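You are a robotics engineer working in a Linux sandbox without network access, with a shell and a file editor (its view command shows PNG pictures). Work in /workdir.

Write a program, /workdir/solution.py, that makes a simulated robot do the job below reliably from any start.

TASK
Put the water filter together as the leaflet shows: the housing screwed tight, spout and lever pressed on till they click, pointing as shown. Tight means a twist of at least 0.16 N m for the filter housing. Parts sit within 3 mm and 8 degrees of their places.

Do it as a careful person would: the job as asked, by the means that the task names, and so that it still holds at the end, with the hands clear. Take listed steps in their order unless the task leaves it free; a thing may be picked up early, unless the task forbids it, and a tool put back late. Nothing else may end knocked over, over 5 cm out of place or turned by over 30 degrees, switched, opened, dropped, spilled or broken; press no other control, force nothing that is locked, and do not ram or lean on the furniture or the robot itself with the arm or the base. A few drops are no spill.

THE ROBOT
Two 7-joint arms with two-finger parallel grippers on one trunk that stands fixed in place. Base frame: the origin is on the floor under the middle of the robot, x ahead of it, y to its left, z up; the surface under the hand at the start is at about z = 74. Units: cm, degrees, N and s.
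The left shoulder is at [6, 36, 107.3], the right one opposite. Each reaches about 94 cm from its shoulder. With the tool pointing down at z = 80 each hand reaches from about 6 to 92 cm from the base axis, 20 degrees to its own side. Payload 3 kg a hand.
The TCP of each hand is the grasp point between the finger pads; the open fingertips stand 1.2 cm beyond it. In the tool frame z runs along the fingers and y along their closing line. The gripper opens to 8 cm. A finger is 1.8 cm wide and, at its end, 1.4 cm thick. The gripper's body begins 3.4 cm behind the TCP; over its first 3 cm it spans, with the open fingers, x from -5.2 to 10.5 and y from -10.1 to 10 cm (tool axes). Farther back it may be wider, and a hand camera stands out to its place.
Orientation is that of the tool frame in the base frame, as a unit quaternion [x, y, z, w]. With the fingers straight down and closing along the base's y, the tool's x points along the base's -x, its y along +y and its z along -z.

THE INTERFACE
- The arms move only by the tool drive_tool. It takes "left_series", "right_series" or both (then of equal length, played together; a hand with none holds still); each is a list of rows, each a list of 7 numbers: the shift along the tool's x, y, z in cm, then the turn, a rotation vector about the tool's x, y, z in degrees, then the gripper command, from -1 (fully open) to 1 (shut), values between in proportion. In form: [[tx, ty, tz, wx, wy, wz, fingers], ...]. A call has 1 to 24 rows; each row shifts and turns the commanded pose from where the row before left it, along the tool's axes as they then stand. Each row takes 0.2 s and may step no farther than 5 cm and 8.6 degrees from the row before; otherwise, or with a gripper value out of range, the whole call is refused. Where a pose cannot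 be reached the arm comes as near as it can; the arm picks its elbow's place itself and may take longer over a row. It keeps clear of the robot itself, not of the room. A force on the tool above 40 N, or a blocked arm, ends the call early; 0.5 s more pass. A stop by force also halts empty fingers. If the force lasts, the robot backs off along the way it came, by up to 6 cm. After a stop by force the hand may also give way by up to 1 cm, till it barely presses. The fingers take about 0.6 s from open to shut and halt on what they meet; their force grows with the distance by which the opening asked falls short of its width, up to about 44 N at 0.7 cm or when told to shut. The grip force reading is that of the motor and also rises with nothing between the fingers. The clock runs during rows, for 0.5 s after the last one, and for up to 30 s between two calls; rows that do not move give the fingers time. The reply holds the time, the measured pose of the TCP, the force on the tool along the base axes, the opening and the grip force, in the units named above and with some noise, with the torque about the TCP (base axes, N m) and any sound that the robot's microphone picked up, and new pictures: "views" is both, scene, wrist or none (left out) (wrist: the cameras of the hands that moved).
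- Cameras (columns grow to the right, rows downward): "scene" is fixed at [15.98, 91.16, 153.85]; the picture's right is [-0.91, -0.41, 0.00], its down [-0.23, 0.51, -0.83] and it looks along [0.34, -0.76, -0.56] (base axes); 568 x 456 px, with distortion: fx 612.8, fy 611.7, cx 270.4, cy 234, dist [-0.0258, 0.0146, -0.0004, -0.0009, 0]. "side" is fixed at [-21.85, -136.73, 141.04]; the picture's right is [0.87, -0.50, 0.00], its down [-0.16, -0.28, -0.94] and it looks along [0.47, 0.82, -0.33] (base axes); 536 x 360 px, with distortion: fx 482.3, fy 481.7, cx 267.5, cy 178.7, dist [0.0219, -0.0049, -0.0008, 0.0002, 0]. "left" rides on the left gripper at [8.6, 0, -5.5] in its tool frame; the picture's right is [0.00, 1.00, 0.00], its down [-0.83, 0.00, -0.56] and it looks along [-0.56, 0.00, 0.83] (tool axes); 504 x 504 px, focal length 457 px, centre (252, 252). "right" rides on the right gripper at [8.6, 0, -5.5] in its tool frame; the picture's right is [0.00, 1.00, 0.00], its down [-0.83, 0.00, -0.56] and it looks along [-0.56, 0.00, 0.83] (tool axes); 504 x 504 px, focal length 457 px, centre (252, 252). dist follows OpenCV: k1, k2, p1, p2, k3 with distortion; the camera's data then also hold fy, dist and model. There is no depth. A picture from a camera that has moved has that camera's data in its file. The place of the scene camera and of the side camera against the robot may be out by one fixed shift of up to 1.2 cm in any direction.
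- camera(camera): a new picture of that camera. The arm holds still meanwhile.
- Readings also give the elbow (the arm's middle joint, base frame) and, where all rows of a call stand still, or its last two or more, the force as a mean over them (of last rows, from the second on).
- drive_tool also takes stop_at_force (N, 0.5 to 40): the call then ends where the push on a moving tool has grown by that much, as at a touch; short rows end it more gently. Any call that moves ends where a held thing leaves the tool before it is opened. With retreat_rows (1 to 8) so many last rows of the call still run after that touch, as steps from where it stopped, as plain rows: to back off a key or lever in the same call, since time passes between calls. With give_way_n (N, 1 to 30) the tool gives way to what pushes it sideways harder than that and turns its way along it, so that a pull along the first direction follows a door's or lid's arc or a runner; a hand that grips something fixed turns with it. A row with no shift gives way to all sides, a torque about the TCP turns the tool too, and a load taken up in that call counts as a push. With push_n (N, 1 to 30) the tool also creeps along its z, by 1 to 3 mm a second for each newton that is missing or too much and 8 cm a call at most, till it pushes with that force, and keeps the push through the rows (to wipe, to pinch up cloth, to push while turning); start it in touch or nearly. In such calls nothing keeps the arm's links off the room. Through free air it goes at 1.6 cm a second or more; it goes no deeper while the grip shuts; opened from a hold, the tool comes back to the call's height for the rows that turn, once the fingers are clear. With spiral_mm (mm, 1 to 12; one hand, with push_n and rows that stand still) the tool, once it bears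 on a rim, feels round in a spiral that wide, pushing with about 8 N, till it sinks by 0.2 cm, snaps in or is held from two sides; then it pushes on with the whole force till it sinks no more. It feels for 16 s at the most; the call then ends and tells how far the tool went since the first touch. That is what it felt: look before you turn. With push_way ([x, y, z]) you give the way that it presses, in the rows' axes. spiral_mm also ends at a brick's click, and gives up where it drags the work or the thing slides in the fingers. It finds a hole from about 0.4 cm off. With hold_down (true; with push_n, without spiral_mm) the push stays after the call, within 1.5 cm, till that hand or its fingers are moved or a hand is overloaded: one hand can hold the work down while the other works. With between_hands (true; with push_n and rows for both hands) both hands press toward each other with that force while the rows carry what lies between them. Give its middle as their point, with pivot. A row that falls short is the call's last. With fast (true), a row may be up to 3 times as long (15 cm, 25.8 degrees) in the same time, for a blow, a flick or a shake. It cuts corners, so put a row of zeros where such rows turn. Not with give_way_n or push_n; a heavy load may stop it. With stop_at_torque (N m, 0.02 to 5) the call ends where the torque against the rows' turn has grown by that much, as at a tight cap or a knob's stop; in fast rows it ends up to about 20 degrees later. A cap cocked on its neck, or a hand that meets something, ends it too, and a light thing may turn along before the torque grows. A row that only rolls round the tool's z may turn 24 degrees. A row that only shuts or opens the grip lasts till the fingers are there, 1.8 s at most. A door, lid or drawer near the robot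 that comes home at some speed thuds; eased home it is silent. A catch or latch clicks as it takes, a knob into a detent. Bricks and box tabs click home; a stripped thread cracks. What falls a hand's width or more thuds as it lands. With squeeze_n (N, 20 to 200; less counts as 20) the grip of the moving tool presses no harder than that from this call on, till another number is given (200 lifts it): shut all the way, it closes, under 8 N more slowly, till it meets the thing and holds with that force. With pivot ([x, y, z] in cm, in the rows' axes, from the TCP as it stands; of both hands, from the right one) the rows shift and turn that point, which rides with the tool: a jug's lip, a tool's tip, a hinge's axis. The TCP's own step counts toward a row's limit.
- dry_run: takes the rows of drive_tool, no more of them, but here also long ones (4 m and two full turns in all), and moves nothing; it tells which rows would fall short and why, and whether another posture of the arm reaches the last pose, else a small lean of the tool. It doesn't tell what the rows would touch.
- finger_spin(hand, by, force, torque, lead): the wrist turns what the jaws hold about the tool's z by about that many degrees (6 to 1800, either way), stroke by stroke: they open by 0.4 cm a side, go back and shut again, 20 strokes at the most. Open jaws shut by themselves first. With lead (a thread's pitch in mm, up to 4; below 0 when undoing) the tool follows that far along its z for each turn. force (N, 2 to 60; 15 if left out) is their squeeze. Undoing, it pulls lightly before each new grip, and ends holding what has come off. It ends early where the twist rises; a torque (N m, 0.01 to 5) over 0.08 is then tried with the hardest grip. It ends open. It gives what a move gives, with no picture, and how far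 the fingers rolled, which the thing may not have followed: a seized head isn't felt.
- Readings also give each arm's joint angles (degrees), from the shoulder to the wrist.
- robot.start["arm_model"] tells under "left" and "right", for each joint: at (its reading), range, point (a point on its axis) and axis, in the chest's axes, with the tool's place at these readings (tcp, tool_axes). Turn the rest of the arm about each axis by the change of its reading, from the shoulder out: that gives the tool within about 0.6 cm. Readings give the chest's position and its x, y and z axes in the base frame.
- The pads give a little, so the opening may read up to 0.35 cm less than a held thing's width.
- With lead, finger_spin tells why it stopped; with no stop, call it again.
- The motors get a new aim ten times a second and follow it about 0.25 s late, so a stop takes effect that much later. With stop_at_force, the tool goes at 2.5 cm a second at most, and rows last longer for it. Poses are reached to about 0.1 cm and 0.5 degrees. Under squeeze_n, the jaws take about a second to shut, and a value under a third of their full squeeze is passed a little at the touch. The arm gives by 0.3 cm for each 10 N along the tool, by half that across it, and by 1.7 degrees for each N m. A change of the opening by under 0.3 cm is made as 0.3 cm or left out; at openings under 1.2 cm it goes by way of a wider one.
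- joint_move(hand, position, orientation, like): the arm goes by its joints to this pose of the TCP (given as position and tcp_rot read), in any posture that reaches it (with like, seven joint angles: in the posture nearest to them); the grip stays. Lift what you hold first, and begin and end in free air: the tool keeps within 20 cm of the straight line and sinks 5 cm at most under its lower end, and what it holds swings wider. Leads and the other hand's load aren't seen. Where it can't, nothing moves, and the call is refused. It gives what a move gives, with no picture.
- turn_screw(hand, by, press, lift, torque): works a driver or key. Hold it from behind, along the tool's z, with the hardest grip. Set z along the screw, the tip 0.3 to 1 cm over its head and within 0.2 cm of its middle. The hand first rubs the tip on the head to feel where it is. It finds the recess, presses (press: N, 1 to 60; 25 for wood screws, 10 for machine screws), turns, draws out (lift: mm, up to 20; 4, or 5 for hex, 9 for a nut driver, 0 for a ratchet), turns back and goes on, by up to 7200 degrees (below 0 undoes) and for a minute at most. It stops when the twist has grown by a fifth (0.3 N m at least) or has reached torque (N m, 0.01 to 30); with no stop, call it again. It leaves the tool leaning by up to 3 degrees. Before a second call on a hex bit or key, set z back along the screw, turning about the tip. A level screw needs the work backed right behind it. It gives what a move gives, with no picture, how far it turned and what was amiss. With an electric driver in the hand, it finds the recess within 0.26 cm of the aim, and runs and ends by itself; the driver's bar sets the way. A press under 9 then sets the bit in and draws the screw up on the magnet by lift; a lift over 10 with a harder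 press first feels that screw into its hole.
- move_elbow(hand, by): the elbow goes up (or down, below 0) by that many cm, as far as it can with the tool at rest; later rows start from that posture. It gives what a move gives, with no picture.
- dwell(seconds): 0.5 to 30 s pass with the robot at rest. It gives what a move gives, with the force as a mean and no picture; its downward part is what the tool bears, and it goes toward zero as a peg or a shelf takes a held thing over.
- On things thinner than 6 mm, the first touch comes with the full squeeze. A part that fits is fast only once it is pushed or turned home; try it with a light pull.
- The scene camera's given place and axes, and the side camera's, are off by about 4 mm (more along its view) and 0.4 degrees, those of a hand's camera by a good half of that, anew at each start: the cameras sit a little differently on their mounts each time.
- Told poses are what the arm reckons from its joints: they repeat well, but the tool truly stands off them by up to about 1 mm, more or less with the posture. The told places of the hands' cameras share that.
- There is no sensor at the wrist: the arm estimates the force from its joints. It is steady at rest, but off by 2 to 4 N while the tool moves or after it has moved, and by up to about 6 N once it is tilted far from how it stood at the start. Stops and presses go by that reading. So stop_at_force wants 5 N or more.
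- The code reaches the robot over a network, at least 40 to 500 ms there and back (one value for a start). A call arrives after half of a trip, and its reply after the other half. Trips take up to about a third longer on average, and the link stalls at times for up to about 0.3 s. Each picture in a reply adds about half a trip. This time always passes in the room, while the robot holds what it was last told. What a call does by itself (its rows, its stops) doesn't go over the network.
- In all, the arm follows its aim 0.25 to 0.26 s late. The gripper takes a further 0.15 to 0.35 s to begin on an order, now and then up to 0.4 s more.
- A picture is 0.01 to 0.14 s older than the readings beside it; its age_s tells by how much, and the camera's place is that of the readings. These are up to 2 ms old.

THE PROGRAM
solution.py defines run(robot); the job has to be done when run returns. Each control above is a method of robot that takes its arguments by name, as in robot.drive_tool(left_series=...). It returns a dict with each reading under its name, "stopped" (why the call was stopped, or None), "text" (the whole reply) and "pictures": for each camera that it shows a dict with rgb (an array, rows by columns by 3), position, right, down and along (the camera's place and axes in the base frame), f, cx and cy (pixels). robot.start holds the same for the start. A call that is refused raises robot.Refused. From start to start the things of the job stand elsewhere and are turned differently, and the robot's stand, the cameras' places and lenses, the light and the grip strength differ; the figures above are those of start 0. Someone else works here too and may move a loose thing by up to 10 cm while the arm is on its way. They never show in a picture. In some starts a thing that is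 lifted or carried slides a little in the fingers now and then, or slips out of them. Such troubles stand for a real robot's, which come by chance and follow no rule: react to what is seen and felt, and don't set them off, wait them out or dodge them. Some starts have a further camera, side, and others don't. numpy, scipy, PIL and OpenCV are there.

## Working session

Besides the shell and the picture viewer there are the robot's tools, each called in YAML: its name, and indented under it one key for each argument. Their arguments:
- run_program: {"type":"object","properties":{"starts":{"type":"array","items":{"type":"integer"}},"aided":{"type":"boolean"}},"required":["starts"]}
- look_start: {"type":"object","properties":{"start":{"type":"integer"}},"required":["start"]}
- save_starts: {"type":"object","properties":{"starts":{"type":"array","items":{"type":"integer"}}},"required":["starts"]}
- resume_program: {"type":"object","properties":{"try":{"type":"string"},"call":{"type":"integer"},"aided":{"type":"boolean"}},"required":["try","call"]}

Start 0 reads:
time_s: 0.0
left_position: [65.71, 16.07, 99.87]
left_tcp_rot: [0.0, 1.0, 0.0, 0.0]
left_contact_force: [0.0, 0.0, 0.0]
left_wrist_torque: [0.0, 0.0, 0.0]
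left_width: 8.01
left_gripper_force: 0.1
left_joint angles: [12.4, 18.0, 6.7, 105.4, -2.5, 56.7, 20.1]
left_elbow: [23.0, 31.32, 134.79]
right_position: [50.8, -33.09, 99.15]
right_tcp_rot: [0.0, 1.0, 0.0, 0.0]
right_contact_force: [0.0, 0.0, 0.0]
right_wrist_torque: [0.0, 0.0, 0.0]
right_width: 8.01
right_gripper_force: 0.0
right_joint angles: [-1.1, -10.6, 4.8, 143.4, 1.2, 47.2, 2.8]
right_elbow: [8.3, -35.38, 139.89]
chest position: [0.01, -0.0, 107.3]
chest axes: [[1.0, 0.0004, 0.0], [-0.0004, 1.0, 0.0], [0.0, 0.0, 1.0]]
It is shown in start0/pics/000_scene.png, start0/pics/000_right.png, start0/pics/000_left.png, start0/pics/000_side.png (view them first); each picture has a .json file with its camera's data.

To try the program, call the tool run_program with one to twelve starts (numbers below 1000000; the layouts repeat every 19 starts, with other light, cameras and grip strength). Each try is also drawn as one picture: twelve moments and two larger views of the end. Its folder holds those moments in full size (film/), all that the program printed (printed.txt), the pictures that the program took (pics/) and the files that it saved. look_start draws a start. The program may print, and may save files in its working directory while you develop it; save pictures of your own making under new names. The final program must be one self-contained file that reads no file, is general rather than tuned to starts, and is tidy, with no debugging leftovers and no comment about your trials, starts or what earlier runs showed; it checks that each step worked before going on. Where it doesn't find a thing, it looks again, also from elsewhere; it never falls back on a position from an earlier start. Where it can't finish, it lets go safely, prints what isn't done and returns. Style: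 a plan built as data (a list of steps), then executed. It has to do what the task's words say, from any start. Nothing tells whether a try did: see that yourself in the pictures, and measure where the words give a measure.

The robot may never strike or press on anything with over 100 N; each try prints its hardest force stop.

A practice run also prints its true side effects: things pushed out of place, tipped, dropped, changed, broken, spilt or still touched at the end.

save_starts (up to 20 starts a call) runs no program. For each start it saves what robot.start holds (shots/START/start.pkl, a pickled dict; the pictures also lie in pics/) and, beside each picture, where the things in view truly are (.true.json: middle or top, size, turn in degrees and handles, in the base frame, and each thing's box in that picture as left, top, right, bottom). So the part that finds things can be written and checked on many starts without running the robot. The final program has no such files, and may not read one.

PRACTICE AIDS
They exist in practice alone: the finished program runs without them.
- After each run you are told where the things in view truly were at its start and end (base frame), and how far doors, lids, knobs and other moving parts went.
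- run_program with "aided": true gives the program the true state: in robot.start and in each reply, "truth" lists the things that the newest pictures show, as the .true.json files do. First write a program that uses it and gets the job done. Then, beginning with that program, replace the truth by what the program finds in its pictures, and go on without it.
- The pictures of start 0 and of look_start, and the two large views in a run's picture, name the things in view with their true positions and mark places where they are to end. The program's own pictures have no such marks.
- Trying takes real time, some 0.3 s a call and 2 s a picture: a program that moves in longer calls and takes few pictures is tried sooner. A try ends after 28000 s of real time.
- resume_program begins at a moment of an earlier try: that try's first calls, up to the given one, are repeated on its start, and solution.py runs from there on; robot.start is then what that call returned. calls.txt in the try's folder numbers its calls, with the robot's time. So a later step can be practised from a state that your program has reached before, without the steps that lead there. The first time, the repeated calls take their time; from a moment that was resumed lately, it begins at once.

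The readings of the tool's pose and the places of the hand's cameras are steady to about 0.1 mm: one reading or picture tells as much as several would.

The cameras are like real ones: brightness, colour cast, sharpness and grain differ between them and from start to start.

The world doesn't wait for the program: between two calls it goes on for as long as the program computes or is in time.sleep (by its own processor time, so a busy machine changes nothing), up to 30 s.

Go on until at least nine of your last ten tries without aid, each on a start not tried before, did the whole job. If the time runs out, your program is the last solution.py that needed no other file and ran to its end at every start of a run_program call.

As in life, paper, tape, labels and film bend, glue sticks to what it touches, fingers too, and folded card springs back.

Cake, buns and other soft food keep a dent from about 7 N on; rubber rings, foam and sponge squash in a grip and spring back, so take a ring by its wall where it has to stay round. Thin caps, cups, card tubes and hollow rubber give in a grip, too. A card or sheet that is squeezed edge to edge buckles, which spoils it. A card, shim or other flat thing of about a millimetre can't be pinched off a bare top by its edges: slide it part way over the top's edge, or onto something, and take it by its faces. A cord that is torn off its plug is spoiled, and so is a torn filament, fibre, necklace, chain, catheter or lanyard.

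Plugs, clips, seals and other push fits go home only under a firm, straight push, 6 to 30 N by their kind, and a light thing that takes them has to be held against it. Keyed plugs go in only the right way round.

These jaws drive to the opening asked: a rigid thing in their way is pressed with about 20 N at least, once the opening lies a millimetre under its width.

```bash
cd /workdir; ls -laR . | head -60; nproc; free -g; python3 -c "import numpy, scipy, cv2, PIL; print(numpy.__version__, scipy.__version__, cv2.__version__, PIL.__version__)"; python3 --version; for f in start0/pics/*.json; do echo $f; cat $f; echo; done
```

```text
.:
total 16
drwxr-xr-x  4 agent agent 4096 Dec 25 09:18 .
drwxr-xr-x 22 root  root  4096 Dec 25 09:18 ..
drwxr-xr-x  2 agent agent 4096 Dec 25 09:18 pics
drwxr-xr-x  3 agent agent 4096 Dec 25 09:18 start0

./pics:
total 8
drwxr-xr-x 2 agent agent 4096 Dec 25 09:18 .
drwxr-xr-x 4 agent agent 4096 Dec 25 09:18 ..

./start0:
total 12
drwxr-xr-x 3 agent agent 4096 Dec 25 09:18 .
drwxr-xr-x 4 agent agent 4096 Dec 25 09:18 ..
drwxr-xr-x 2 agent agent 4096 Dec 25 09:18 pics

./start0/pics:
total 1332
drwxr-xr-x 2 agent agent   4096 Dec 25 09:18 .
drwxr-xr-x 3 agent agent   4096 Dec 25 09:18 ..
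-rw-r--r-- 1 agent agent    189 Jan  1  1970 000_left.json
-rw-r--r-- 1 agent agent 298354 Jan  1  1970 000_left.png
-rw-r--r-- 1 agent agent    192 Jan  1  1970 000_right.json
-rw-r--r-- 1 agent agent 345451 Jan  1  1970 000_right.png
-rw-r--r-- 1 agent agent    277 Jan  1  1970 000_scene.json
-rw-r--r-- 1 agent agent 360410 Jan  1  1970 000_scene.png
-rw-r--r-- 1 agent agent    276 Jan  1  1970 000_side.json
-rw-r--r-- 1 agent agent 330519 Jan  1  1970 000_side.png
2
               total        used        free      shared  buff/cache   available
Mem:               3           0           3           0           0           3
Swap:              0           0           0
2.3.5 1.16.1 4.12.0 12.3.0
Python 3.13.15
start0/pics/000_left.json
{"position": [57.21, 16.08, 105.33], "right": [-0.0006, 1.0, -0.0006], "down": [0.8272, 0.0008, 0.562], "along": [0.562, -0.0, -0.8272], "f": 457.3, "cx": 252.0, "cy": 252.0, "age_s": 0.03}
start0/pics/000_right.json
{"position": [42.25, -33.12, 104.53], "right": [-0.0009, 1.0, -0.0006], "down": [0.8273, 0.0011, 0.5617], "along": [0.5617, 0.0, -0.8273], "f": 457.3, "cx": 252.0, "cy": 252.0, "age_s": 0.047}
start0/pics/000_scene.json
{"position": [15.98, 91.16, 153.85], "right": [-0.9114, -0.4116, 0.0], "down": [-0.2297, 0.5086, -0.8298], "along": [0.3415, -0.7562, -0.5581], "f": 612.8, "cx": 270.4, "cy": 234.0, "fy": 611.7, "dist": [-0.0258, 0.0146, -0.0004, -0.0009, 0], "model": "radial", "age_s": 0.114}
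start0/pics/000_side.json
{"position": [-21.85, -136.73, 141.04], "right": [0.8677, -0.497, 0.0], "down": [-0.1629, -0.2844, -0.9448], "along": [0.4696, 0.8198, -0.3277], "f": 482.3, "cx": 267.5, "cy": 178.7, "fy": 481.7, "dist": [0.0219, -0.0049, -0.0008, 0.0002, 0], "model": "radial", "age_s": 0.11}
```

View /workdir/start0/pics/000_scene.png

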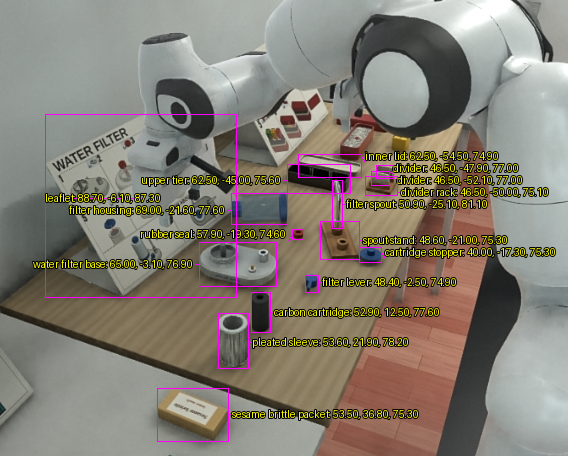

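View /workdir/start0/pics/000_right.png

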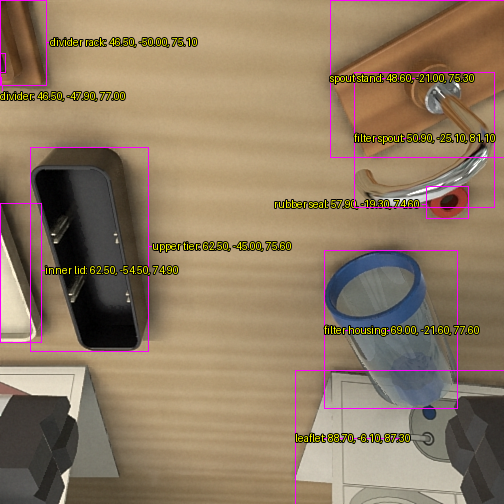

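View /workdir/start0/pics/000_left.png

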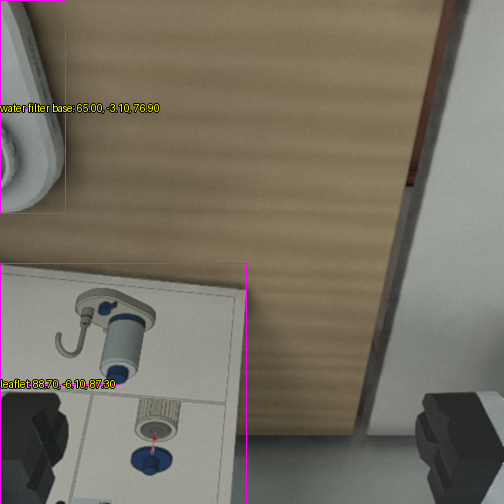

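View /workdir/start0/pics/000_side.png

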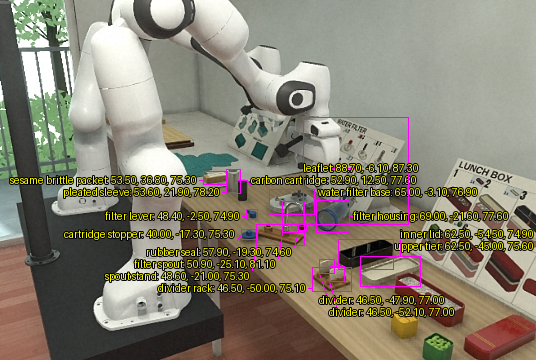

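save_starts:
  starts: [0,1,2,3,4,5,6,7,8,9,10,11,12,13,14,15,16,17,18]

```text
shots/0: start.pkl, pics/000_scene.true.json, pics/000_right.true.json, pics/000_left.true.json, pics/000_side.true.json
shots/1: start.pkl, pics/000_scene.true.json, pics/000_right.true.json, pics/000_left.true.json, pics/000_side.true.json
shots/2: start.pkl, pics/000_scene.true.json, pics/000_right.true.json, pics/000_left.true.json, pics/000_side.true.json
shots/3: start.pkl, pics/000_scene.true.json, pics/000_right.true.json, pics/000_left.true.json, pics/000_side.true.json
shots/4: start.pkl, pics/000_scene.true.json, pics/000_right.true.json, pics/000_left.true.json, pics/000_side.true.json
shots/5: start.pkl, pics/000_scene.true.json, pics/000_right.true.json, pics/000_left.true.json, pics/000_side.true.json
shots/6: start.pkl, pics/000_scene.true.json, pics/000_right.true.json, pics/000_left.true.json, pics/000_side.true.json
shots/7: start.pkl, pics/000_scene.true.json, pics/000_right.true.json, pics/000_left.true.json, pics/000_side.true.json
shots/8: start.pkl, pics/000_scene.true.json, pics/000_right.true.json, pics/000_left.true.json, pics/000_side.true.json
shots/9: start.pkl, pics/000_scene.true.json, pics/000_right.true.json, pics/000_left.true.json, pics/000_side.true.json
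shots/10: start.pkl, pics/000_scene.true.json, pics/000_right.true.json, pics/000_left.true.json, pics/000_side.true.json
shots/11: start.pkl, pics/000_scene.true.json, pics/000_right.true.json, pics/000_left.true.json, pics/000_side.true.json
shots/12: start.pkl, pics/000_scene.true.json, pics/000_right.true.json, pics/000_left.true.json, pics/000_side.true.json
shots/13: start.pkl, pics/000_scene.true.json, pics/000_right.true.json, pics/000_left.true.json, pics/000_side.true.json
shots/14: start.pkl, pics/000_scene.true.json, pics/000_right.true.json, pics/000_left.true.json, pics/000_side.true.json
shots/15: start.pkl, pics/000_scene.true.json, pics/000_right.true.json, pics/000_left.true.json, pics/000_side.true.json
shots/16: start.pkl, pics/000_scene.true.json, pics/000_right.true.json, pics/000_left.true.json, pics/000_side.true.json
shots/17: start.pkl, pics/000_scene.true.json, pics/000_right.true.json, pics/000_left.true.json, pics/000_side.true.json
shots/18: start.pkl, pics/000_scene.true.json, pics/000_right.true.json, pics/000_left.true.json, pics/000_side.true.json
```

```bash
cd /workdir; ls -R shots/0; for f in shots/0/pics/*.true.json; do echo $f; cat $f; echo; done; python3 -c "
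import pickle
d=pickle.load(open('shots/0/start.pkl','rb'))
for k,v in d.items():
    if k=='pictures':
        for c,p in v.items(): print(c,{a:(b if a!='rgb' else b.shape) for a,b in p.items()})
    else: print(k,':',v)
"
```

```text
shots/0:
pics
start.pkl

shots/0/pics:
000_left.json
000_left.png
000_left.true.json
000_right.json
000_right.png
000_right.true.json
000_scene.json
000_scene.png
000_scene.true.json
000_side.json
000_side.png
000_side.true.json
shots/0/pics/000_left.true.json
{"time_s": 0.0, "things": [{"name": "water filter base", "centre": [65.0, -3.1, 76.9], "size": [16.8, 12.4, 5.8], "yaw": -177.0, "tilt": 0, "foot_top_z": [74.0, 79.8], "box": [0, 0, 65, 213]}, {"name": "rubber seal", "centre": [57.9, -19.3, 74.6], "size": [2.6, 2.6, 1.2], "yaw": 9.0, "tilt": 0, "foot_top_z": [74.0, 75.2]}, {"name": "carbon cartridge", "centre": [52.9, 12.5, 77.6], "size": [3.4, 3.4, 7.3], "yaw": 59.0, "tilt": 0, "foot_top_z": [74.0, 81.3]}, {"name": "pleated sleeve", "centre": [53.6, 21.9, 78.2], "size": [5.0, 5.0, 8.4], "yaw": 71.0, "tilt": 0, "foot_top_z": [74.0, 82.4]}, {"name": "cartridge stopper", "centre": [40.0, -17.3, 75.3], "size": [4.8, 4.8, 2.6], "yaw": -10.0, "tilt": 0, "foot_top_z": [74.0, 76.6]}, {"name": "filter housing", "centre": [69.0, -21.6, 77.6], "size": [7.2, 7.2, 13.0], "yaw": 28.0, "tilt": 90, "foot_top_z": [74.0, 81.2]}, {"name": "filter spout", "centre": [50.9, -25.1, 81.1], "size": [6.8, 1.9, 11.7], "yaw": -60.0, "tilt": 3, "foot_top_z": [75.1, 87.0]}, {"name": "filter lever", "centre": [48.4, -2.5, 74.9], "size": [2.5, 4.6, 1.8], "yaw": -171.0, "tilt": 0, "foot_top_z": [74.0, 75.8]}, {"name": "divider", "centre": [46.5, -47.9, 77.0], "size": [4.5, 0.3, 4.1], "yaw": -180.0, "tilt": 0, "foot_top_z": [75.0, 79.1]}, {"name": "spout stand", "centre":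 [48.6, -21.0, 75.3], "size": [14.0, 6.0, 2.7], "yaw": -60.0, "tilt": 0, "foot_top_z": [74.0, 76.7]}, {"name": "upper tier", "centre": [62.5, -45.0, 75.6], "size": [16.6, 5.2, 3.2], "yaw": -180.0, "tilt": 0, "foot_top_z": [74.0, 77.2]}, {"name": "divider", "centre": [46.5, -52.1, 77.0], "size": [4.5, 0.3, 4.1], "yaw": -180.0, "tilt": 0, "foot_top_z": [75.0, 79.1]}, {"name": "divider rack", "centre": [46.5, -50.0, 75.1], "size": [7.4, 6.8, 2.2], "yaw": -90.0, "tilt": 0, "foot_top_z": [74.0, 76.2]}, {"name": "sesame brittle packet", "centre": [53.5, 36.8, 75.3], "size": [10.5, 4.8, 2.6], "yaw": -2.0, "tilt": 0, "foot_top_z": [74.0, 76.6]}, {"name": "inner lid", "centre": [62.5, -54.5, 74.9], "size": [17.2, 5.8, 1.8], "yaw": -180.0, "tilt": 0, "foot_top_z": [74.0, 75.8]}, {"name": "leaflet", "centre": [88.7, -6.1, 87.3], "size": [42.0, 19.3, 26.5], "yaw": -97.0, "tilt": 0, "foot_top_z": [74.0, 100.5], "box": [0, 263, 246, 504]}]}
shots/0/pics/000_right.true.json
{"time_s": 0.0, "things": [{"name": "water filter base", "centre": [65.0, -3.1, 76.9], "size": [16.8, 12.4, 5.8], "yaw": -177.0, "tilt": 0, "foot_top_z": [74.0, 79.8]}, {"name": "rubber seal", "centre": [57.9, -19.3, 74.6], "size": [2.6, 2.6, 1.2], "yaw": 9.0, "tilt": 0, "foot_top_z": [74.0, 75.2], "box": [426, 186, 468, 218]}, {"name": "carbon cartridge", "centre": [52.9, 12.5, 77.6], "size": [3.4, 3.4, 7.3], "yaw": 59.0, "tilt": 0, "foot_top_z": [74.0, 81.3]}, {"name": "pleated sleeve", "centre": [53.6, 21.9, 78.2], "size": [5.0, 5.0, 8.4], "yaw": 71.0, "tilt": 0, "foot_top_z": [74.0, 82.4]}, {"name": "cartridge stopper", "centre": [40.0, -17.3, 75.3], "size": [4.8, 4.8, 2.6], "yaw": -10.0, "tilt": 0, "foot_top_z": [74.0, 76.6]}, {"name": "filter housing", "centre": [69.0, -21.6, 77.6], "size": [7.2, 7.2, 13.0], "yaw":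 28.0, "tilt": 90, "foot_top_z": [74.0, 81.2], "box": [324, 250, 457, 408]}, {"name": "filter spout", "centre": [50.9, -25.1, 81.1], "size": [6.8, 1.9, 11.7], "yaw": -60.0, "tilt": 3, "foot_top_z": [75.1, 87.0], "box": [354, 72, 494, 207]}, {"name": "filter lever", "centre": [48.4, -2.5, 74.9], "size": [2.5, 4.6, 1.8], "yaw": -171.0, "tilt": 0, "foot_top_z": [74.0, 75.8]}, {"name": "divider", "centre": [46.5, -47.9, 77.0], "size": [4.5, 0.3, 4.1], "yaw": -180.0, "tilt": 0, "foot_top_z": [75.0, 79.1], "box": [0, 53, 5, 72]}, {"name": "spout stand", "centre": [48.6, -21.0, 75.3], "size": [14.0, 6.0, 2.7], "yaw": -60.0, "tilt": 0, "foot_top_z": [74.0, 76.7], "box": [330, 0, 504, 157]}, {"name": "upper tier", "centre": [62.5, -45.0, 75.6], "size": [16.6, 5.2, 3.2], "yaw": -180.0, "tilt": 0, "foot_top_z": [74.0, 77.2], "box": [30, 147, 148, 351]}, {"name": "divider", "centre": [46.5, -52.1, 77.0], "size": [4.5, 0.3, 4.1], "yaw": -180.0, "tilt": 0, "foot_top_z": [75.0, 79.1]}, {"name": "divider rack", "centre": [46.5, -50.0, 75.1], "size": [7.4, 6.8, 2.2], "yaw": -90.0, "tilt": 0, "foot_top_z": [74.0, 76.2], "box": [0, 0, 46, 85]}, {"name": "sesame brittle packet", "centre": [53.5, 36.8, 75.3], "size": [10.5, 4.8, 2.6], "yaw": -2.0, "tilt": 0, "foot_top_z": [74.0, 76.6]}, {"name": "inner lid", "centre": [62.5, -54.5, 74.9], "size": [17.2, 5.8, 1.8], "yaw": -180.0, "tilt": 0, "foot_top_z": [74.0, 75.8], "box": [0, 203, 41, 342]}, {"name": "leaflet", "centre": [88.7, -6.1, 87.3], "size": [42.0, 19.3, 26.5], "yaw": -97.0, "tilt": 0, "foot_top_z": [74.0, 100.5], "box": [295, 370, 504, 504]}]}
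shots/0/pics/000_scene.true.json
{"time_s": 0.0, "things": [{"name": "water filter base", "centre": [65.0, -3.1, 76.9], "size": [16.8, 12.4, 5.8], "yaw": -177.0, "tilt": 0, "foot_top_z": [74.0, 79.8], "box": [199, 242, 276, 286]}, {"name": "rubber seal", "centre": [57.9, -19.3, 74.6], "size": [2.6, 2.6, 1.2], "yaw": 9.0, "tilt": 0, "foot_top_z": [74.0, 75.2], "box": [292, 229, 303, 239]}, {"name": "carbon cartridge", "centre": [52.9, 12.5, 77.6], "size": [3.4, 3.4, 7.3], "yaw": 59.0, "tilt": 0, "foot_top_z": [74.0, 81.3], "box": [251, 292, 270, 332]}, {"name": "pleated sleeve", "centre": [53.6, 21.9, 78.2], "size": [5.0, 5.0, 8.4], "yaw": 71.0, "tilt": 0, "foot_top_z": [74.0, 82.4], "box": [218, 313, 248, 368]}, {"name": "cartridge stopper", "centre": [40.0, -17.3, 75.3], "size": [4.8, 4.8, 2.6], "yaw": -10.0, "tilt": 0, "foot_top_z": [74.0, 76.6], "box": [359, 247, 381, 262]}, {"name": "filter housing", "centre": [69.0, -21.6, 77.6], "size": [7.2, 7.2, 13.0], "yaw": 28.0, "tilt": 90, "foot_top_z": [74.0, 81.2], "box": [231, 193, 287, 224]}, {"name": "filter spout", "centre": [50.9, -25.1, 81.1], "size": [6.8, 1.9, 11.7], "yaw": -60.0, "tilt": 3, "foot_top_z": [75.1, 87.0], "box": [332, 180, 342, 228]}, {"name": "filter lever", "centre": [48.4, -2.5, 74.9], "size": [2.5, 4.6, 1.8], "yaw": -171.0, "tilt": 0, "foot_top_z": [74.0, 75.8], "box": [305, 275, 318, 292]}, {"name": "divider", "centre": [46.5, -47.9, 77.0], "size": [4.5, 0.3, 4.1], "yaw": -180.0, "tilt": 0, "foot_top_z": [75.0, 79.1], "box": [371, 171, 389, 185]}, {"name": "spout stand", "centre": [48.6, -21.0, 75.3], "size": [14.0, 6.0, 2.7], "yaw": -60.0, "tilt": 0, "foot_top_z": [74.0, 76.7], "box": [320, 221, 359, 259]}, {"name": "upper tier", "centre": [62.5, -45.0, 75.6], "size": [16.6, 5.2, 3.2], "yaw": -180.0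, "tilt": 0, "foot_top_z": [74.0, 77.2], "box": [287, 164, 350, 193]}, {"name": "divider", "centre": [46.5, -52.1, 77.0], "size": [4.5, 0.3, 4.1], "yaw": -180.0, "tilt": 0, "foot_top_z": [75.0, 79.1], "box": [376, 165, 393, 178]}, {"name": "divider rack", "centre": [46.5, -50.0, 75.1], "size": [7.4, 6.8, 2.2], "yaw": -90.0, "tilt": 0, "foot_top_z": [74.0, 76.2], "box": [365, 176, 397, 195]}, {"name": "sesame brittle packet", "centre": [53.5, 36.8, 75.3], "size": [10.5, 4.8, 2.6], "yaw": -2.0, "tilt": 0, "foot_top_z": [74.0, 76.6], "box": [157, 388, 228, 441]}, {"name": "inner lid", "centre": [62.5, -54.5, 74.9], "size": [17.2, 5.8, 1.8], "yaw": -180.0, "tilt": 0, "foot_top_z": [74.0, 75.8], "box": [298, 154, 361, 177]}, {"name": "leaflet", "centre": [88.7, -6.1, 87.3], "size": [42.0, 19.3, 26.5], "yaw": -97.0, "tilt": 0, "foot_top_z": [74.0, 100.5], "box": [45, 114, 236, 297]}]}
shots/0/pics/000_side.true.json
{"time_s": 0.0, "things": [{"name": "water filter base", "centre": [65.0, -3.1, 76.9], "size": [16.8, 12.4, 5.8], "yaw": -177.0, "tilt": 0, "foot_top_z": [74.0, 79.8], "box": [269, 189, 314, 214]}, {"name": "rubber seal", "centre": [57.9, -19.3, 74.6], "size": [2.6, 2.6, 1.2], "yaw": 9.0, "tilt": 0, "foot_top_z": [74.0, 75.2], "box": [298, 223, 306, 230]}, {"name": "carbon cartridge", "centre": [52.9, 12.5, 77.6], "size": [3.4, 3.4, 7.3], "yaw": 59.0, "tilt": 0, "foot_top_z": [74.0, 81.3], "box": [237, 180, 247, 201]}, {"name": "pleated sleeve", "centre": [53.6, 21.9, 78.2], "size": [5.0, 5.0, 8.4], "yaw": 71.0, "tilt": 0, "foot_top_z": [74.0, 82.4], "box": [226, 169, 240, 193]}, {"name": "cartridge stopper", "centre": [40.0, -17.3, 75.3], "size": [4.8, 4.8, 2.6], "yaw": -10.0, "tilt": 0, "foot_top_z": [74.0, 76.6], "box": [241, 229, 257, 239]}, {"name": "filter housing",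 "centre": [69.0, -21.6, 77.6], "size": [7.2, 7.2, 13.0], "yaw": 28.0, "tilt": 90, "foot_top_z": [74.0, 81.2], "box": [316, 200, 349, 232]}, {"name": "filter spout", "centre": [50.9, -25.1, 81.1], "size": [6.8, 1.9, 11.7], "yaw": -60.0, "tilt": 3, "foot_top_z": [75.1, 87.0], "box": [282, 201, 304, 232]}, {"name": "filter lever", "centre": [48.4, -2.5, 74.9], "size": [2.5, 4.6, 1.8], "yaw": -171.0, "tilt": 0, "foot_top_z": [74.0, 75.8], "box": [246, 209, 257, 219]}, {"name": "divider", "centre": [46.5, -47.9, 77.0], "size": [4.5, 0.3, 4.1], "yaw": -180.0, "tilt": 0, "foot_top_z": [75.0, 79.1], "box": [319, 259, 334, 273]}, {"name": "spout stand", "centre": [48.6, -21.0, 75.3], "size": [14.0, 6.0, 2.7], "yaw": -60.0, "tilt": 0, "foot_top_z": [74.0, 76.7], "box": [256, 224, 304, 245]}, {"name": "upper tier", "centre": [62.5, -45.0, 75.6], "size": [16.6, 5.2, 3.2], "yaw": -180.0, "tilt": 0, "foot_top_z": [74.0, 77.2], "box": [338, 239, 393, 269]}, {"name": "divider", "centre": [46.5, -52.1, 77.0], "size": [4.5, 0.3, 4.1], "yaw": -180.0, "tilt": 0, "foot_top_z": [75.0, 79.1], "box": [329, 266, 344, 281]}, {"name": "divider rack", "centre": [46.5, -50.0, 75.1], "size": [7.4, 6.8, 2.2], "yaw": -90.0, "tilt": 0, "foot_top_z": [74.0, 76.2], "box": [312, 267, 351, 291]}, {"name": "sesame brittle packet", "centre": [53.5, 36.8, 75.3], "size": [10.5, 4.8, 2.6], "yaw": -2.0, "tilt": 0, "foot_top_z": [74.0, 76.6], "box": [203, 171, 227, 184]}, {"name": "inner lid", "centre": [62.5, -54.5, 74.9], "size": [17.2, 5.8, 1.8], "yaw": -180.0, "tilt": 0, "foot_top_z": [74.0, 75.8], "box": [360, 256, 420, 286]}, {"name": "leaflet", "centre": [88.7, -6.1, 87.3], "size": [42.0, 19.3, 26.5], "yaw": -97.0, "tilt": 0, "foot_top_z": [74.0, 100.5], "box": [303, 117, 408, 224]}]}
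stopped : None
text : time_s: 0.0
left_position: [65.71, 16.07, 99.87]
left_tcp_rot: [0.0, 1.0, 0.0, 0.0]
left_contact_force: [0.0, 0.0, 0.0]
left_wrist_torque: [0.0, 0.0, 0.0]
left_width: 8.01
left_gripper_force: 0.1
left_joint angles: [12.4, 18.0, 6.7, 105.4, -2.5, 56.7, 20.1]
left_elbow: [23.0, 31.32, 134.79]
right_position: [50.8, -33.09, 99.15]
right_tcp_rot: [0.0, 1.0, 0.0, 0.0]
right_contact_force: [0.0, 0.0, 0.0]
right_wrist_torque: [0.0, 0.0, 0.0]
right_width: 8.01
right_gripper_force: 0.0
right_joint angles: [-1.1, -10.6, 4.8, 143.4, 1.2, 47.2, 2.8]
right_elbow: [8.3, -35.38, 139.89]
chest position: [0.01, -0.0, 107.3]
chest axes: [[1.0, 0.0004, 0.0], [-0.0004, 1.0, 0.0], [0.0, 0.0, 1.0]]
time_s : 0.0
left_position : [65.71, 16.07, 99.87]
left_tcp_rot : [0.0, 1.0, 0.0, 0.0]
left_contact_force : [0.0, 0.0, 0.0]
left_wrist_torque : [0.0, 0.0, 0.0]
left_width : 8.01
left_gripper_force : 0.1
left_joint angles : [12.4, 18.0, 6.7, 105.4, -2.5, 56.7, 20.1]
left_elbow : [23.0, 31.32, 134.79]
right_position : [50.8, -33.09, 99.15]
right_tcp_rot : [0.0, 1.0, 0.0, 0.0]
right_contact_force : [0.0, 0.0, 0.0]
right_wrist_torque : [0.0, 0.0, 0.0]
right_width : 8.01
right_gripper_force : 0.0
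right_joint angles : [-1.1, -10.6, 4.8, 143.4, 1.2, 47.2, 2.8]
right_elbow : [8.3, -35.38, 139.89]
chest position : [0.01, -0.0, 107.3]
chest axes : [[1.0, 0.0004, 0.0], [-0.0004, 1.0, 0.0], [0.0, 0.0, 1.0]]
scene {'position': array([ 15.98,  91.16, 153.85]), 'right': array([-0.9114, -0.4116,  0.    ]), 'down': array([-0.2297,  0.5086, -0.8298]), 'along': array([ 0.3415, -0.7562, -0.5581]), 'f': 612.8, 'cx': 270.4, 'cy': 234.0, 'fy': 611.7, 'dist': array([-0.0258,  0.0146, -0.0004, -0.0009,  0.    ]), 'model': 'radial', 'age_s': 0.114, 'rgb': (456, 568, 3)}
right {'position': array([ 42.25, -33.12, 104.53]), 'right': array([-9.e-04,  1.e+00, -6.e-04]), 'down': array([0.8273, 0.0011, 0.5617]), 'along': array([ 0.5617,  0.    , -0.8273]), 'f': 457.3, 'cx': 252.0, 'cy': 252.0, 'age_s': 0.047, 'rgb': (504, 504, 3)}
left {'position': array([ 57.21,  16.08, 105.33]), 'right': array([-6.e-04,  1.e+00, -6.e-04]), 'down': array([8.272e-01, 8.000e-04, 5.620e-01]), 'along': array([ 0.562 , -0.    , -0.8272]), 'f': 457.3, 'cx': 252.0, 'cy': 252.0, 'age_s': 0.03, 'rgb': (504, 504, 3)}
side {'position': array([ -21.85, -136.73,  141.04]), 'right': array([ 0.8677, -0.497 ,  0.    ]), 'down': array([-0.1629, -0.2844, -0.9448]), 'along': array([ 0.4696,  0.8198, -0.3277]), 'f': 482.3, 'cx': 267.5, 'cy': 178.7, 'fy': 481.7, 'dist': array([ 0.0219, -0.0049, -0.0008,  0.0002,  0.    ]), 'model': 'radial', 'age_s': 0.11, 'rgb': (360, 536, 3)}
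arm_model : {'left': {'at': [12.35, 18.04, 6.72, 105.45, -2.51, 56.66, 20.11], 'range': [[-164.0, 164.0], [-99.0, 99.0], [-164.0, 164.0], [6.0, 174.0], [-164.0, 164.0], [-33.0, 179.0], [-209.0, 119.0]], 'point': [[6.0, 36.0, 0.0], [6.0, 36.0, 0.0], [15.56, 33.91, 30.05], [22.96, 31.3, 27.51], [57.46, 19.05, 13.28], [57.46, 19.05, 13.28], [65.73, 16.02, 2.58]], 'axis': [[0.0, 0.0, -1.0], [0.2139, 0.9768, 0.0], [-0.3026, 0.0663, -0.9508], [0.3211, 0.9463, -0.0362], [-0.7844, 0.2872, 0.5498], [0.344, 0.939, 0.0003], [0.0001, -0.0003, 1.0]], 'slides': [False, False, False, False, False, False, False], 'tcp': [65.72, 16.02, -7.42], 'tool_axes': [[-1.0, 0.0003, 0.0001], [0.0003, 1.0, 0.0003], [-0.0001, 0.0003, -1.0]]}, 'right': {'at': [-1.07, -10.6, 4.76, 143.38, 1.19, 47.22, 2.8], 'range': [[-164.0, 164.0], [-99.0, 99.0], [-164.0, 164.0], [6.0, 174.0], [-164.0, 164.0], [-33.0, 179.0], [-209.0, 119.0]], 'point': [[6.0, -36.0, 0.0], [6.0, -36.0, 0.0], [0.19, -35.89, 31.06], [8.28, -35.36, 32.57], [42.01, -33.54, 12.53], [42.01, -33.54, 12.53], [50.8, -33.11, 1.83]], 'axis': [[0.0, 0.0, 1.0], [0.0187, 0.9998, 0.0], [-0.1839, 0.0034, 0.9829], [-0.0629, 0.9979, -0.0153], [0.7328, 0.0358, -0.6795], [-0.0488, 0.9988, -0.0001], [-0.0003, -0.0001, -1.0]], 'slides': [False, False, False, False, False, False, False], 'tcp': [50.79, -33.11, -8.17], 'tool_axes': [[-1.0, 0.0, 0.0003], [0.0, 1.0, -0.0001], [-0.0003, -0.0001, -1.0]]}}
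```

```bash
cd /workdir; mkdir -p dev; cat > dev/list.py <<'E'
import json,pickle,sys
for s in range(19):
    d=pickle.load(open(f'shots/{s}/start.pkl','rb'))
    t=json.load(open(f'shots/{s}/pics/000_scene.true.json'))['things']
    print('==',s,d['left_position'],d['right_position'],d['chest position'],d['chest axes'][0], 'scene',d['pictures']['scene']['position'],d['pictures']['scene']['rgb'].shape)
    for x in t:
        print('   ',x['name'].ljust(24),x['centre'],x['size'],x['yaw'],x['tilt'],x['foot_top_z'],{k:v for k,v in x.items() if k not in('name','centre','size','yaw','tilt','foot_top_z','box')} or '')
E
python3 dev/list.py > dev/list.txt; wc dev/list.txt; grep -E "==|filter|seal|cartridge|sleeve|spout|leaflet" dev/list.txt
```

```text
  48  605 4319 dev/list.txt
== 0 [65.71, 16.07, 99.87] [50.8, -33.09, 99.15] [0.01, -0.0, 107.3] [1.0, 0.0004, 0.0] scene [ 15.98  91.16 153.85] (456, 568, 3)
    water filter base        [65.0, -3.1, 76.9] [16.8, 12.4, 5.8] -177.0 0 [74.0, 79.8] 
    rubber seal              [57.9, -19.3, 74.6] [2.6, 2.6, 1.2] 9.0 0 [74.0, 75.2] 
    carbon cartridge         [52.9, 12.5, 77.6] [3.4, 3.4, 7.3] 59.0 0 [74.0, 81.3] 
    pleated sleeve           [53.6, 21.9, 78.2] [5.0, 5.0, 8.4] 71.0 0 [74.0, 82.4] 
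    cartridge stopper        [40.0, -17.3, 75.3] [4.8, 4.8, 2.6] -10.0 0 [74.0, 76.6] 
    filter housing           [69.0, -21.6, 77.6] [7.2, 7.2, 13.0] 28.0 90 [74.0, 81.2] 
    filter spout             [50.9, -25.1, 81.1] [6.8, 1.9, 11.7] -60.0 3 [75.1, 87.0] 
    filter lever             [48.4, -2.5, 74.9] [2.5, 4.6, 1.8] -171.0 0 [74.0, 75.8] 
    spout stand              [48.6, -21.0, 75.3] [14.0, 6.0, 2.7] -60.0 0 [74.0, 76.7] 
    leaflet                  [88.7, -6.1, 87.3] [42.0, 19.3, 26.5] -97.0 0 [74.0, 100.5] 
== 1 [65.02, 21.03, 103.29] [49.46, -27.95, 109.37] [-0.0, 0.01, 107.29] [1.0, 0.0004, 0.0] scene [  5.2  -61.61 143.66] (456, 568, 3)
    water filter base        [53.6, 5.1, 76.9] [16.8, 12.4, 5.8] -115.0 0 [74.0, 79.8] 
    rubber seal              [37.3, 25.8, 74.6] [2.6, 2.6, 1.2] -2.0 0 [74.0, 75.2] 
    carbon cartridge         [28.8, 12.6, 77.6] [3.4, 3.4, 7.3] 120.0 0 [74.0, 81.3] 
    pleated sleeve           [55.8, 27.7, 78.2] [5.0, 5.0, 8.4] -58.0 0 [74.0, 82.4] 
    cartridge stopper        [51.5, -22.8, 75.3] [4.8, 4.8, 2.6] 180.0 0 [74.0, 76.6] 
    filter housing           [32.8, 0.0, 77.6] [7.2, 7.2, 13.0] 42.0 90 [74.0, 81.2] 
    filter spout             [37.2, -26.1, 81.1] [6.8, 1.9, 11.7] -89.0 3 [75.1, 87.0] 
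    filter lever             [38.1, 19.1, 74.9] [2.5, 4.6, 1.8] 124.0 0 [74.0, 75.8] 
    spout stand              [37.1, -21.4, 75.3] [14.0, 6.0, 2.7] -89.0 0 [74.0, 76.7] 
    leaflet                  [76.7, -8.2, 87.3] [42.0, 19.3, 26.5] -88.0 0 [74.0, 100.5] 
== 2 [49.09, 16.2, 99.2] [47.49, -23.82, 106.3] [0.02, -0.0, 107.3] [1.0, 0.0004, 0.0] scene [ 24.55 -93.85 156.23] (456, 568, 3)
    water filter base        [69.7, 3.2, 76.9] [16.8, 12.4, 5.8] -103.0 0 [74.0, 79.8] 
    rubber seal              [63.3, -12.3, 74.6] [2.6, 2.6, 1.2] 93.0 0 [74.0, 75.2] 
    carbon cartridge         [43.8, 18.8, 77.6] [3.4, 3.4, 7.3] 153.0 0 [74.0, 81.3] 
    pleated sleeve           [55.4, 17.8, 78.2] [5.0, 5.0, 8.4] 6.0 0 [74.0, 82.4] 
    cartridge stopper        [62.0, -25.0, 75.3] [4.8, 4.8, 2.6] 39.0 0 [74.0, 76.6] 
    filter housing           [50.8, -1.7, 77.6] [7.2, 7.2, 13.0] 40.0 90 [74.0, 81.2] 
    filter spout             [49.3, -25.0, 81.1] [6.8, 1.9, 11.7] -74.0 3 [75.1, 87.0] 
    filter lever             [56.4, 24.9, 74.9] [2.5, 4.6, 1.8] 0.0 0 [74.0, 75.8] 
    spout stand              [48.0, -20.5, 75.3] [14.0, 6.0, 2.7] -74.0 0 [74.0, 76.7] Traceback (most recent call last):
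  File "/workdir/dev/list.py", line 7, in <module>
    print('   ',x['name'].ljust(24),x['centre'],x['size'],x['yaw'],x['tilt'],x['foot_top_z'],{k:v for k,v in x.items() if k not in('name','centre','size','yaw','tilt','foot_top_z','box')} or '')
                                                ~^^^^^^^^
KeyError: 'size'
```

```bash
cd /workdir; cat > dev/mont.py <<'E'
import sys
from PIL import Image, ImageDraw
def mont(files,out,cols=3,size=None,labels=None):
    ims=[Image.open(f).convert('RGB') for f in files]
    w=max(i.width for i in ims);h=max(i.height for i in ims)
    if size: w,h=size
    rows=(len(ims)+cols-1)//cols
    M=Image.new('RGB',(w*cols,h*rows))
    for k,i in enumerate(ims):
        if size:
            s=min(w/i.width,h/i.height); i=i.resize((int(i.width*s),int(i.height*s)),Image.LANCZOS)
        ImageDraw.Draw(i).text((3,3),labels[k] if labels else files[k][-28:],fill=(255,255,0))
        M.paste(i,((k%cols)*w,(k//cols)*h))
    M.save(out)
if __name__=='__main__':
    mont(sys.argv[3:],sys.argv[1],int(sys.argv[2]))
E
python3 dev/mont.py dev/m1.png 3 shots/{0,1,2,3,4,5,6,7,8}/pics/000_scene.png;python3 dev/mont.py dev/m2.png 3 shots/{9,10,11,12,13,14,15,16,17}/pics/000_scene.png
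```

```text
(no output)
```

```bash
cd /workdir; cat > dev/list.py <<'E'
import json,pickle,sys
for s in range(19):
    d=pickle.load(open(f'shots/{s}/start.pkl','rb'))
    t=json.load(open(f'shots/{s}/pics/000_scene.true.json'))['things']
    print('==',s,d['left_position'],d['right_position'],'scene',d['pictures']['scene']['position'],list(d['pictures']))
    for x in t:
        print('   ',x['name'].ljust(24),x.get('centre'),x.get('size'),x.get('yaw'),x.get('tilt'),x.get('foot_top_z'),{k:v for k,v in x.items() if k not in('name','centre','size','yaw','tilt','foot_top_z','box')} or '')
E
python3 dev/list.py > dev/list.txt; wc dev/list.txt; python3 - <<'E'
import json,pickle,collections
names=['water filter base','rubber seal','carbon cartridge','pleated sleeve','cartridge stopper','filter housing','filter spout','filter lever','spout stand','leaflet']
sizes=collections.defaultdict(set)
for s in range(19):
    t=json.load(open(f'shots/{s}/pics/000_scene.true.json'))['things']
    line=f'{s:2d} '
    oth=[]
    for n in names:
        xs=[x for x in t if x['name']==n and 'centre' in x]
        for x in xs:
            line+=f"{n.split()[-1][:4]}({x['centre'][0]:.0f},{x['centre'][1]:.0f}"+(f",{x.get('yaw',0):.0f}" if n in('water filter base','filter housing','filter spout','filter lever','leaflet') else '')+') '
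            sizes[n].add((tuple(x.get('size',())),x.get('tilt'),tuple(x.get('foot_top_z',()))))
    for x in t:
        if x['name'] not in names: oth.append(f"{x['name']}"+(f"({x['centre'][0]:.0f},{x['centre'][1]:.0f})" if 'centre' in x else str(x)))
    print(line); print('      ',', '.join(oth))
for n in sizes: print(n,sizes[n])
E
grep == dev/list.txt
```

```text
  321  4044 29256 dev/list.txt
 0 base(65,-3,-177) seal(58,-19) cart(53,12) slee(54,22) stop(40,-17) hous(69,-22,28) spou(51,-25,-60) leve(48,-2,-171) stan(49,-21) leaf(89,-6,-97) 
       divider(46,-48), upper tier(62,-45), divider(46,-52), divider rack(46,-50), sesame brittle packet(54,37), inner lid(62,-54)
 1 base(54,5,-115) seal(37,26) cart(29,13) slee(56,28) stop(52,-23) hous(33,0,42) spou(37,-26,-89) leve(38,19,124) stan(37,-21) leaf(77,-8,-88) 
       upper tier(52,-40), divider(36,-43), divider rack(36,-45), sesame brittle packet(44,42), inner lid(52,-50)
 2 base(70,3,-103) seal(63,-12) cart(44,19) slee(55,18) stop(62,-25) hous(51,-2,40) spou(49,-25,-74) leve(56,25,0) stan(48,-20) 
       divider(52,-43), sesame brittle packet(58,42), divider(52,-47), divider rack(52,-45), upper tier(68,-40), teal mailer right inner wall(54,52)
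 3 base(54,11,80) seal(36,-11) cart(39,16) slee(48,27) stop(37,2) hous(56,-13,-127) spou(43,-11,-86) leve(41,34,42) stan(43,-7) leaf(83,7,-93) 
       upper tier(58,-30), divider(42,-33), divider(42,-37), divider rack(42,-35), inner lid(58,-40), sesame brittle packet(48,52)
 4 base(66,0,83) seal(55,9) cart(50,15) slee(79,17) stop(44,-18) hous(72,-20,-78) spou(58,-23,-76) leve(55,19,-14) stan(56,-18) 
       divider(52,-48), sesame brittle packet(58,37), divider(52,-52), divider rack(52,-50), upper tier(68,-45), teal mailer right inner wall(54,47), inner lid(68,-54)
 5 base(56,-5,-76) seal(61,22) cart(67,29) slee(34,27) stop(55,-21) hous(38,7,-90) spou(39,-24,-81) leve(53,14,-172) stan(38,-19) leaf(77,-9,-95) 
       upper tier(58,-40), inner lid(58,-50), divider(42,-43), divider(42,-47), divider rack(42,-45), sesame brittle packet(48,42)
 6 base(68,-3,-130) seal(43,10) cart(61,22) slee(49,-2) stop(44,-11) hous(71,-22,109) spou(57,-27,-91) leve(50,13,127) stan(57,-23) leaf(92,3,-92) 
       divider(52,-43), divider(52,-47), divider rack(52,-45), upper tier(68,-40), sesame brittle packet(58,42), inner lid(68,-50)
 7 base(48,-8,13) seal(65,-9) cart(72,17) slee(47,7) stop(32,-10) hous(59,-29,44) spou(46,-38,-66) leve(63,1,-161) stan(44,-33) leaf(81,-8,-90) 
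       upper tier(58,-50), divider(42,-53), sesame brittle packet(48,32), divider(42,-57), divider rack(42,-55), inner lid(58,-60)
 8 base(50,17,-176) seal(56,31) cart(46,37) slee(58,2) stop(36,-8) hous(58,-17,160) spou(49,-6,-73) leve(32,16,2) stan(48,-1) leaf(82,9,-86) 
       divider(42,-33), upper tier(58,-30), sesame brittle packet(48,52), divider rack(42,-35), divider(42,-37), inner lid(58,-40)
 9 base(54,7,10) seal(44,22) cart(34,7) slee(37,32) stop(52,-21) hous(47,-10,84) spou(33,-15,-104) leve(30,17,174) stan(34,-10) leaf(78,12,-92) 
       upper tier(52,-35), divider(36,-38), divider(36,-42), divider rack(36,-40), inner lid(52,-44), sesame brittle packet(44,47)
10 base(61,4,140) seal(59,21) cart(70,27) slee(45,12) stop(69,-17) hous(60,-26,-1) spou(39,-13,-88) leve(45,4,120) stan(38,-8) 
       divider(46,-43), divider(46,-47), divider rack(46,-45), upper tier(62,-40), sesame brittle packet(54,42), inner lid(62,-50), teal mailer right inner wall(48,52)
11 base(51,-10,6) seal(29,11) cart(56,23) slee(37,22) stop(39,8) hous(51,10,-89) spou(50,-34,-54) leve(32,-21,-155) stan(48,-30) leaf(76,2,-87) 
       upper tier(52,-45), inner lid(52,-54), divider(36,-48), divider(36,-52), divider rack(36,-50), sesame brittle packet(44,37)
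12 base(57,2,2) seal(47,13) cart(44,-3) slee(54,26) stop(40,4) hous(61,-16,-112) spou(39,-26,-121) leve(42,6,-125) stan(41,-22) leaf(82,-7,-83) 
       upper tier(58,-40), divider(42,-43), divider(42,-47), inner lid(58,-50), divider rack(42,-45), sesame brittle packet(48,42)
13 base(56,1,85) seal(38,21) cart(47,29) slee(61,22) stop(50,15) hous(64,-20,-93) spou(35,-9,-112) leve(45,15,43) stan(37,-5) 
       sesame brittle packet(48,47), teal mailer right inner wall(44,57), divider(42,-38), upper tier(58,-35), teal mailer right wall top(44,60), divider(42,-42), teal mailer right outer wall(44,63)
14 base(52,-8,-97) seal(37,-5) cart(29,14) slee(42,7) stop(34,4) hous(48,-30,-88) spou(32,-33,-105) leve(59,5,-46) stan(34,-28) leaf(76,-5,-83) 
       upper tier(52,-50), divider(36,-53), divider(36,-57), divider rack(36,-55), inner lid(52,-60), sesame brittle packet(44,32)
15 base(64,-2,180) seal(38,-9) cart(55,15) slee(70,21) stop(48,-25) hous(41,9,135) spou(49,-12,-98) leve(56,28,101) stan(50,-7) 
       divider(46,-38), upper tier(62,-35), divider(46,-42), divider rack(46,-40), inner lid(62,-44), sesame brittle packet(54,47), rice tier(60,-60)
16 base(59,8,99) seal(39,17) cart(72,21) slee(60,30) stop(40,-6) hous(68,-11,168) spou(54,-18,-82) leve(46,18,94) stan(54,-13) leaf(88,10,-92) 
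       upper tier(62,-35), divider(46,-38), inner lid(62,-44), divider(46,-42), divider rack(46,-40), sesame brittle packet(54,47)
17 base(59,-13,-63) seal(47,11) cart(42,-13) slee(52,4) stop(42,-1) hous(55,-38,-17) spou(41,-29,-81) leve(40,11,164) stan(40,-25) leaf(80,-5,-90) 
       divider(42,-53), upper tier(58,-50), divider(42,-57), divider rack(42,-55), sesame brittle packet(48,32), inner lid(58,-60)
18 base(59,-8,12) seal(56,26) cart(62,18) slee(50,18) stop(42,18) hous(40,9,-7) spou(41,-26,-73) leve(57,6,175) stan(40,-21) leaf(84,8,-92) 
       upper tier(58,-40), divider(42,-43), inner lid(58,-50), sesame brittle packet(48,42), divider(42,-47), divider rack(42,-45)
water filter base {((16.8, 12.4, 5.8), 0, (74.0, 79.8))}
rubber seal {((2.6, 2.6, 1.2), 0, (74.0, 75.2))}
carbon cartridge {((3.4, 3.4, 7.3), 0, (74.0, 81.3))}
pleated sleeve {((5.0, 5.0, 8.4), 0, (74.0, 82.4))}
cartridge stopper {((4.8, 4.8, 2.6), 26, (73.0, 77.8)), ((4.8, 4.8, 2.6), 0, (74.0, 76.6))}
filter housing {((7.2, 7.2, 13.0), 90, (74.0, 81.2))}
filter spout {((6.8, 1.9, 11.7), 3, (75.1, 87.0))}
filter lever {((2.5, 4.6, 1.8), 0, (74.0, 75.8))}
spout stand {((14.0, 6.0, 2.7), 0, (74.0, 76.7))}
leaflet {((42.0, 19.3, 26.5), 0, (74.0, 100.5))}
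== 0 [65.71, 16.07, 99.87] [50.8, -33.09, 99.15] scene [ 15.98  91.16 153.85] ['scene', 'right', 'left', 'side']
== 1 [65.02, 21.03, 103.29] [49.46, -27.95, 109.37] scene [  5.2  -61.61 143.66] ['scene', 'right', 'left', 'side']
== 2 [49.09, 16.2, 99.2] [47.49, -23.82, 106.3] scene [ 24.55 -93.85 156.23] ['scene', 'right', 'left', 'side']
== 3 [50.58, 35.89, 108.94] [54.52, -17.82, 100.6] scene [ -4.88  95.64 150.72] ['scene', 'right', 'left', 'side']
== 4 [48.71, 16.38, 100.04] [48.67, -30.83, 103.91] scene [ 81.87 -56.04 152.69] ['scene', 'right', 'left', 'side']
== 5 [50.41, 17.11, 107.72] [60.59, -34.02, 107.22] scene [ 28.21 -61.65 151.61] ['scene', 'right', 'left', 'side']
== 6 [61.49, 15.03, 107.53] [49.64, -30.19, 107.78] scene [ 43.49  68.83 135.68] ['scene', 'right', 'left', 'side']
== 7 [60.06, 14.41, 104.84] [52.98, -30.78, 100.93] scene [ -1.99 -74.71 136.69] ['scene', 'right', 'left', 'side']
== 8 [42.35, 29.76, 105.72] [48.03, -6.66, 100.99] scene [ 25.54 -63.78 132.07] ['scene', 'right', 'left', 'side']
== 9 [61.91, 25.23, 105.19] [47.53, -28.16, 103.96] scene [ 34.23  77.44 132.34] ['scene', 'right', 'left', 'side']
== 10 [52.0, 23.17, 106.26] [47.92, -23.23, 99.41] scene [ 22.23  57.34 148.24] ['scene', 'right', 'left', 'side']
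== 11 [57.52, 17.5, 109.4] [58.83, -37.22, 106.16] scene [ 25.99 -76.1  133.14] ['scene', 'right', 'left', 'side']
== 12 [54.86, 13.84, 108.01] [55.92, -25.85, 109.47] scene [ 10.31 -63.76 140.16] ['scene', 'right', 'left', 'side']
== 13 [45.72, 32.54, 103.08] [49.82, -15.92, 108.59] scene [ 13.54 -93.89 157.5 ] ['scene', 'right', 'left', 'side']
== 14 [67.43, 12.12, 102.42] [46.06, -33.94, 104.28] scene [ -8.14  32.62 149.5 ] ['scene', 'right', 'left', 'side']
== 15 [49.91, 21.97, 103.22] [52.66, -23.53, 98.71] scene [ 90.76  35.69 156.11] ['scene', 'right', 'left', 'side']
== 16 [54.98, 22.99, 104.96] [64.11, -24.35, 100.03] scene [ 19.3   90.61 170.46] ['scene', 'right', 'left', 'side']
== 17 [50.13, 10.85, 105.35] [45.31, -31.76, 102.2] scene [ 23.44  49.6  141.7 ] ['scene', 'right', 'left', 'side']
== 18 [65.46, 20.79, 105.66] [60.76, -24.33, 105.47] scene [ 17.76  64.92 137.1 ] ['scene', 'right', 'left', 'side']
```

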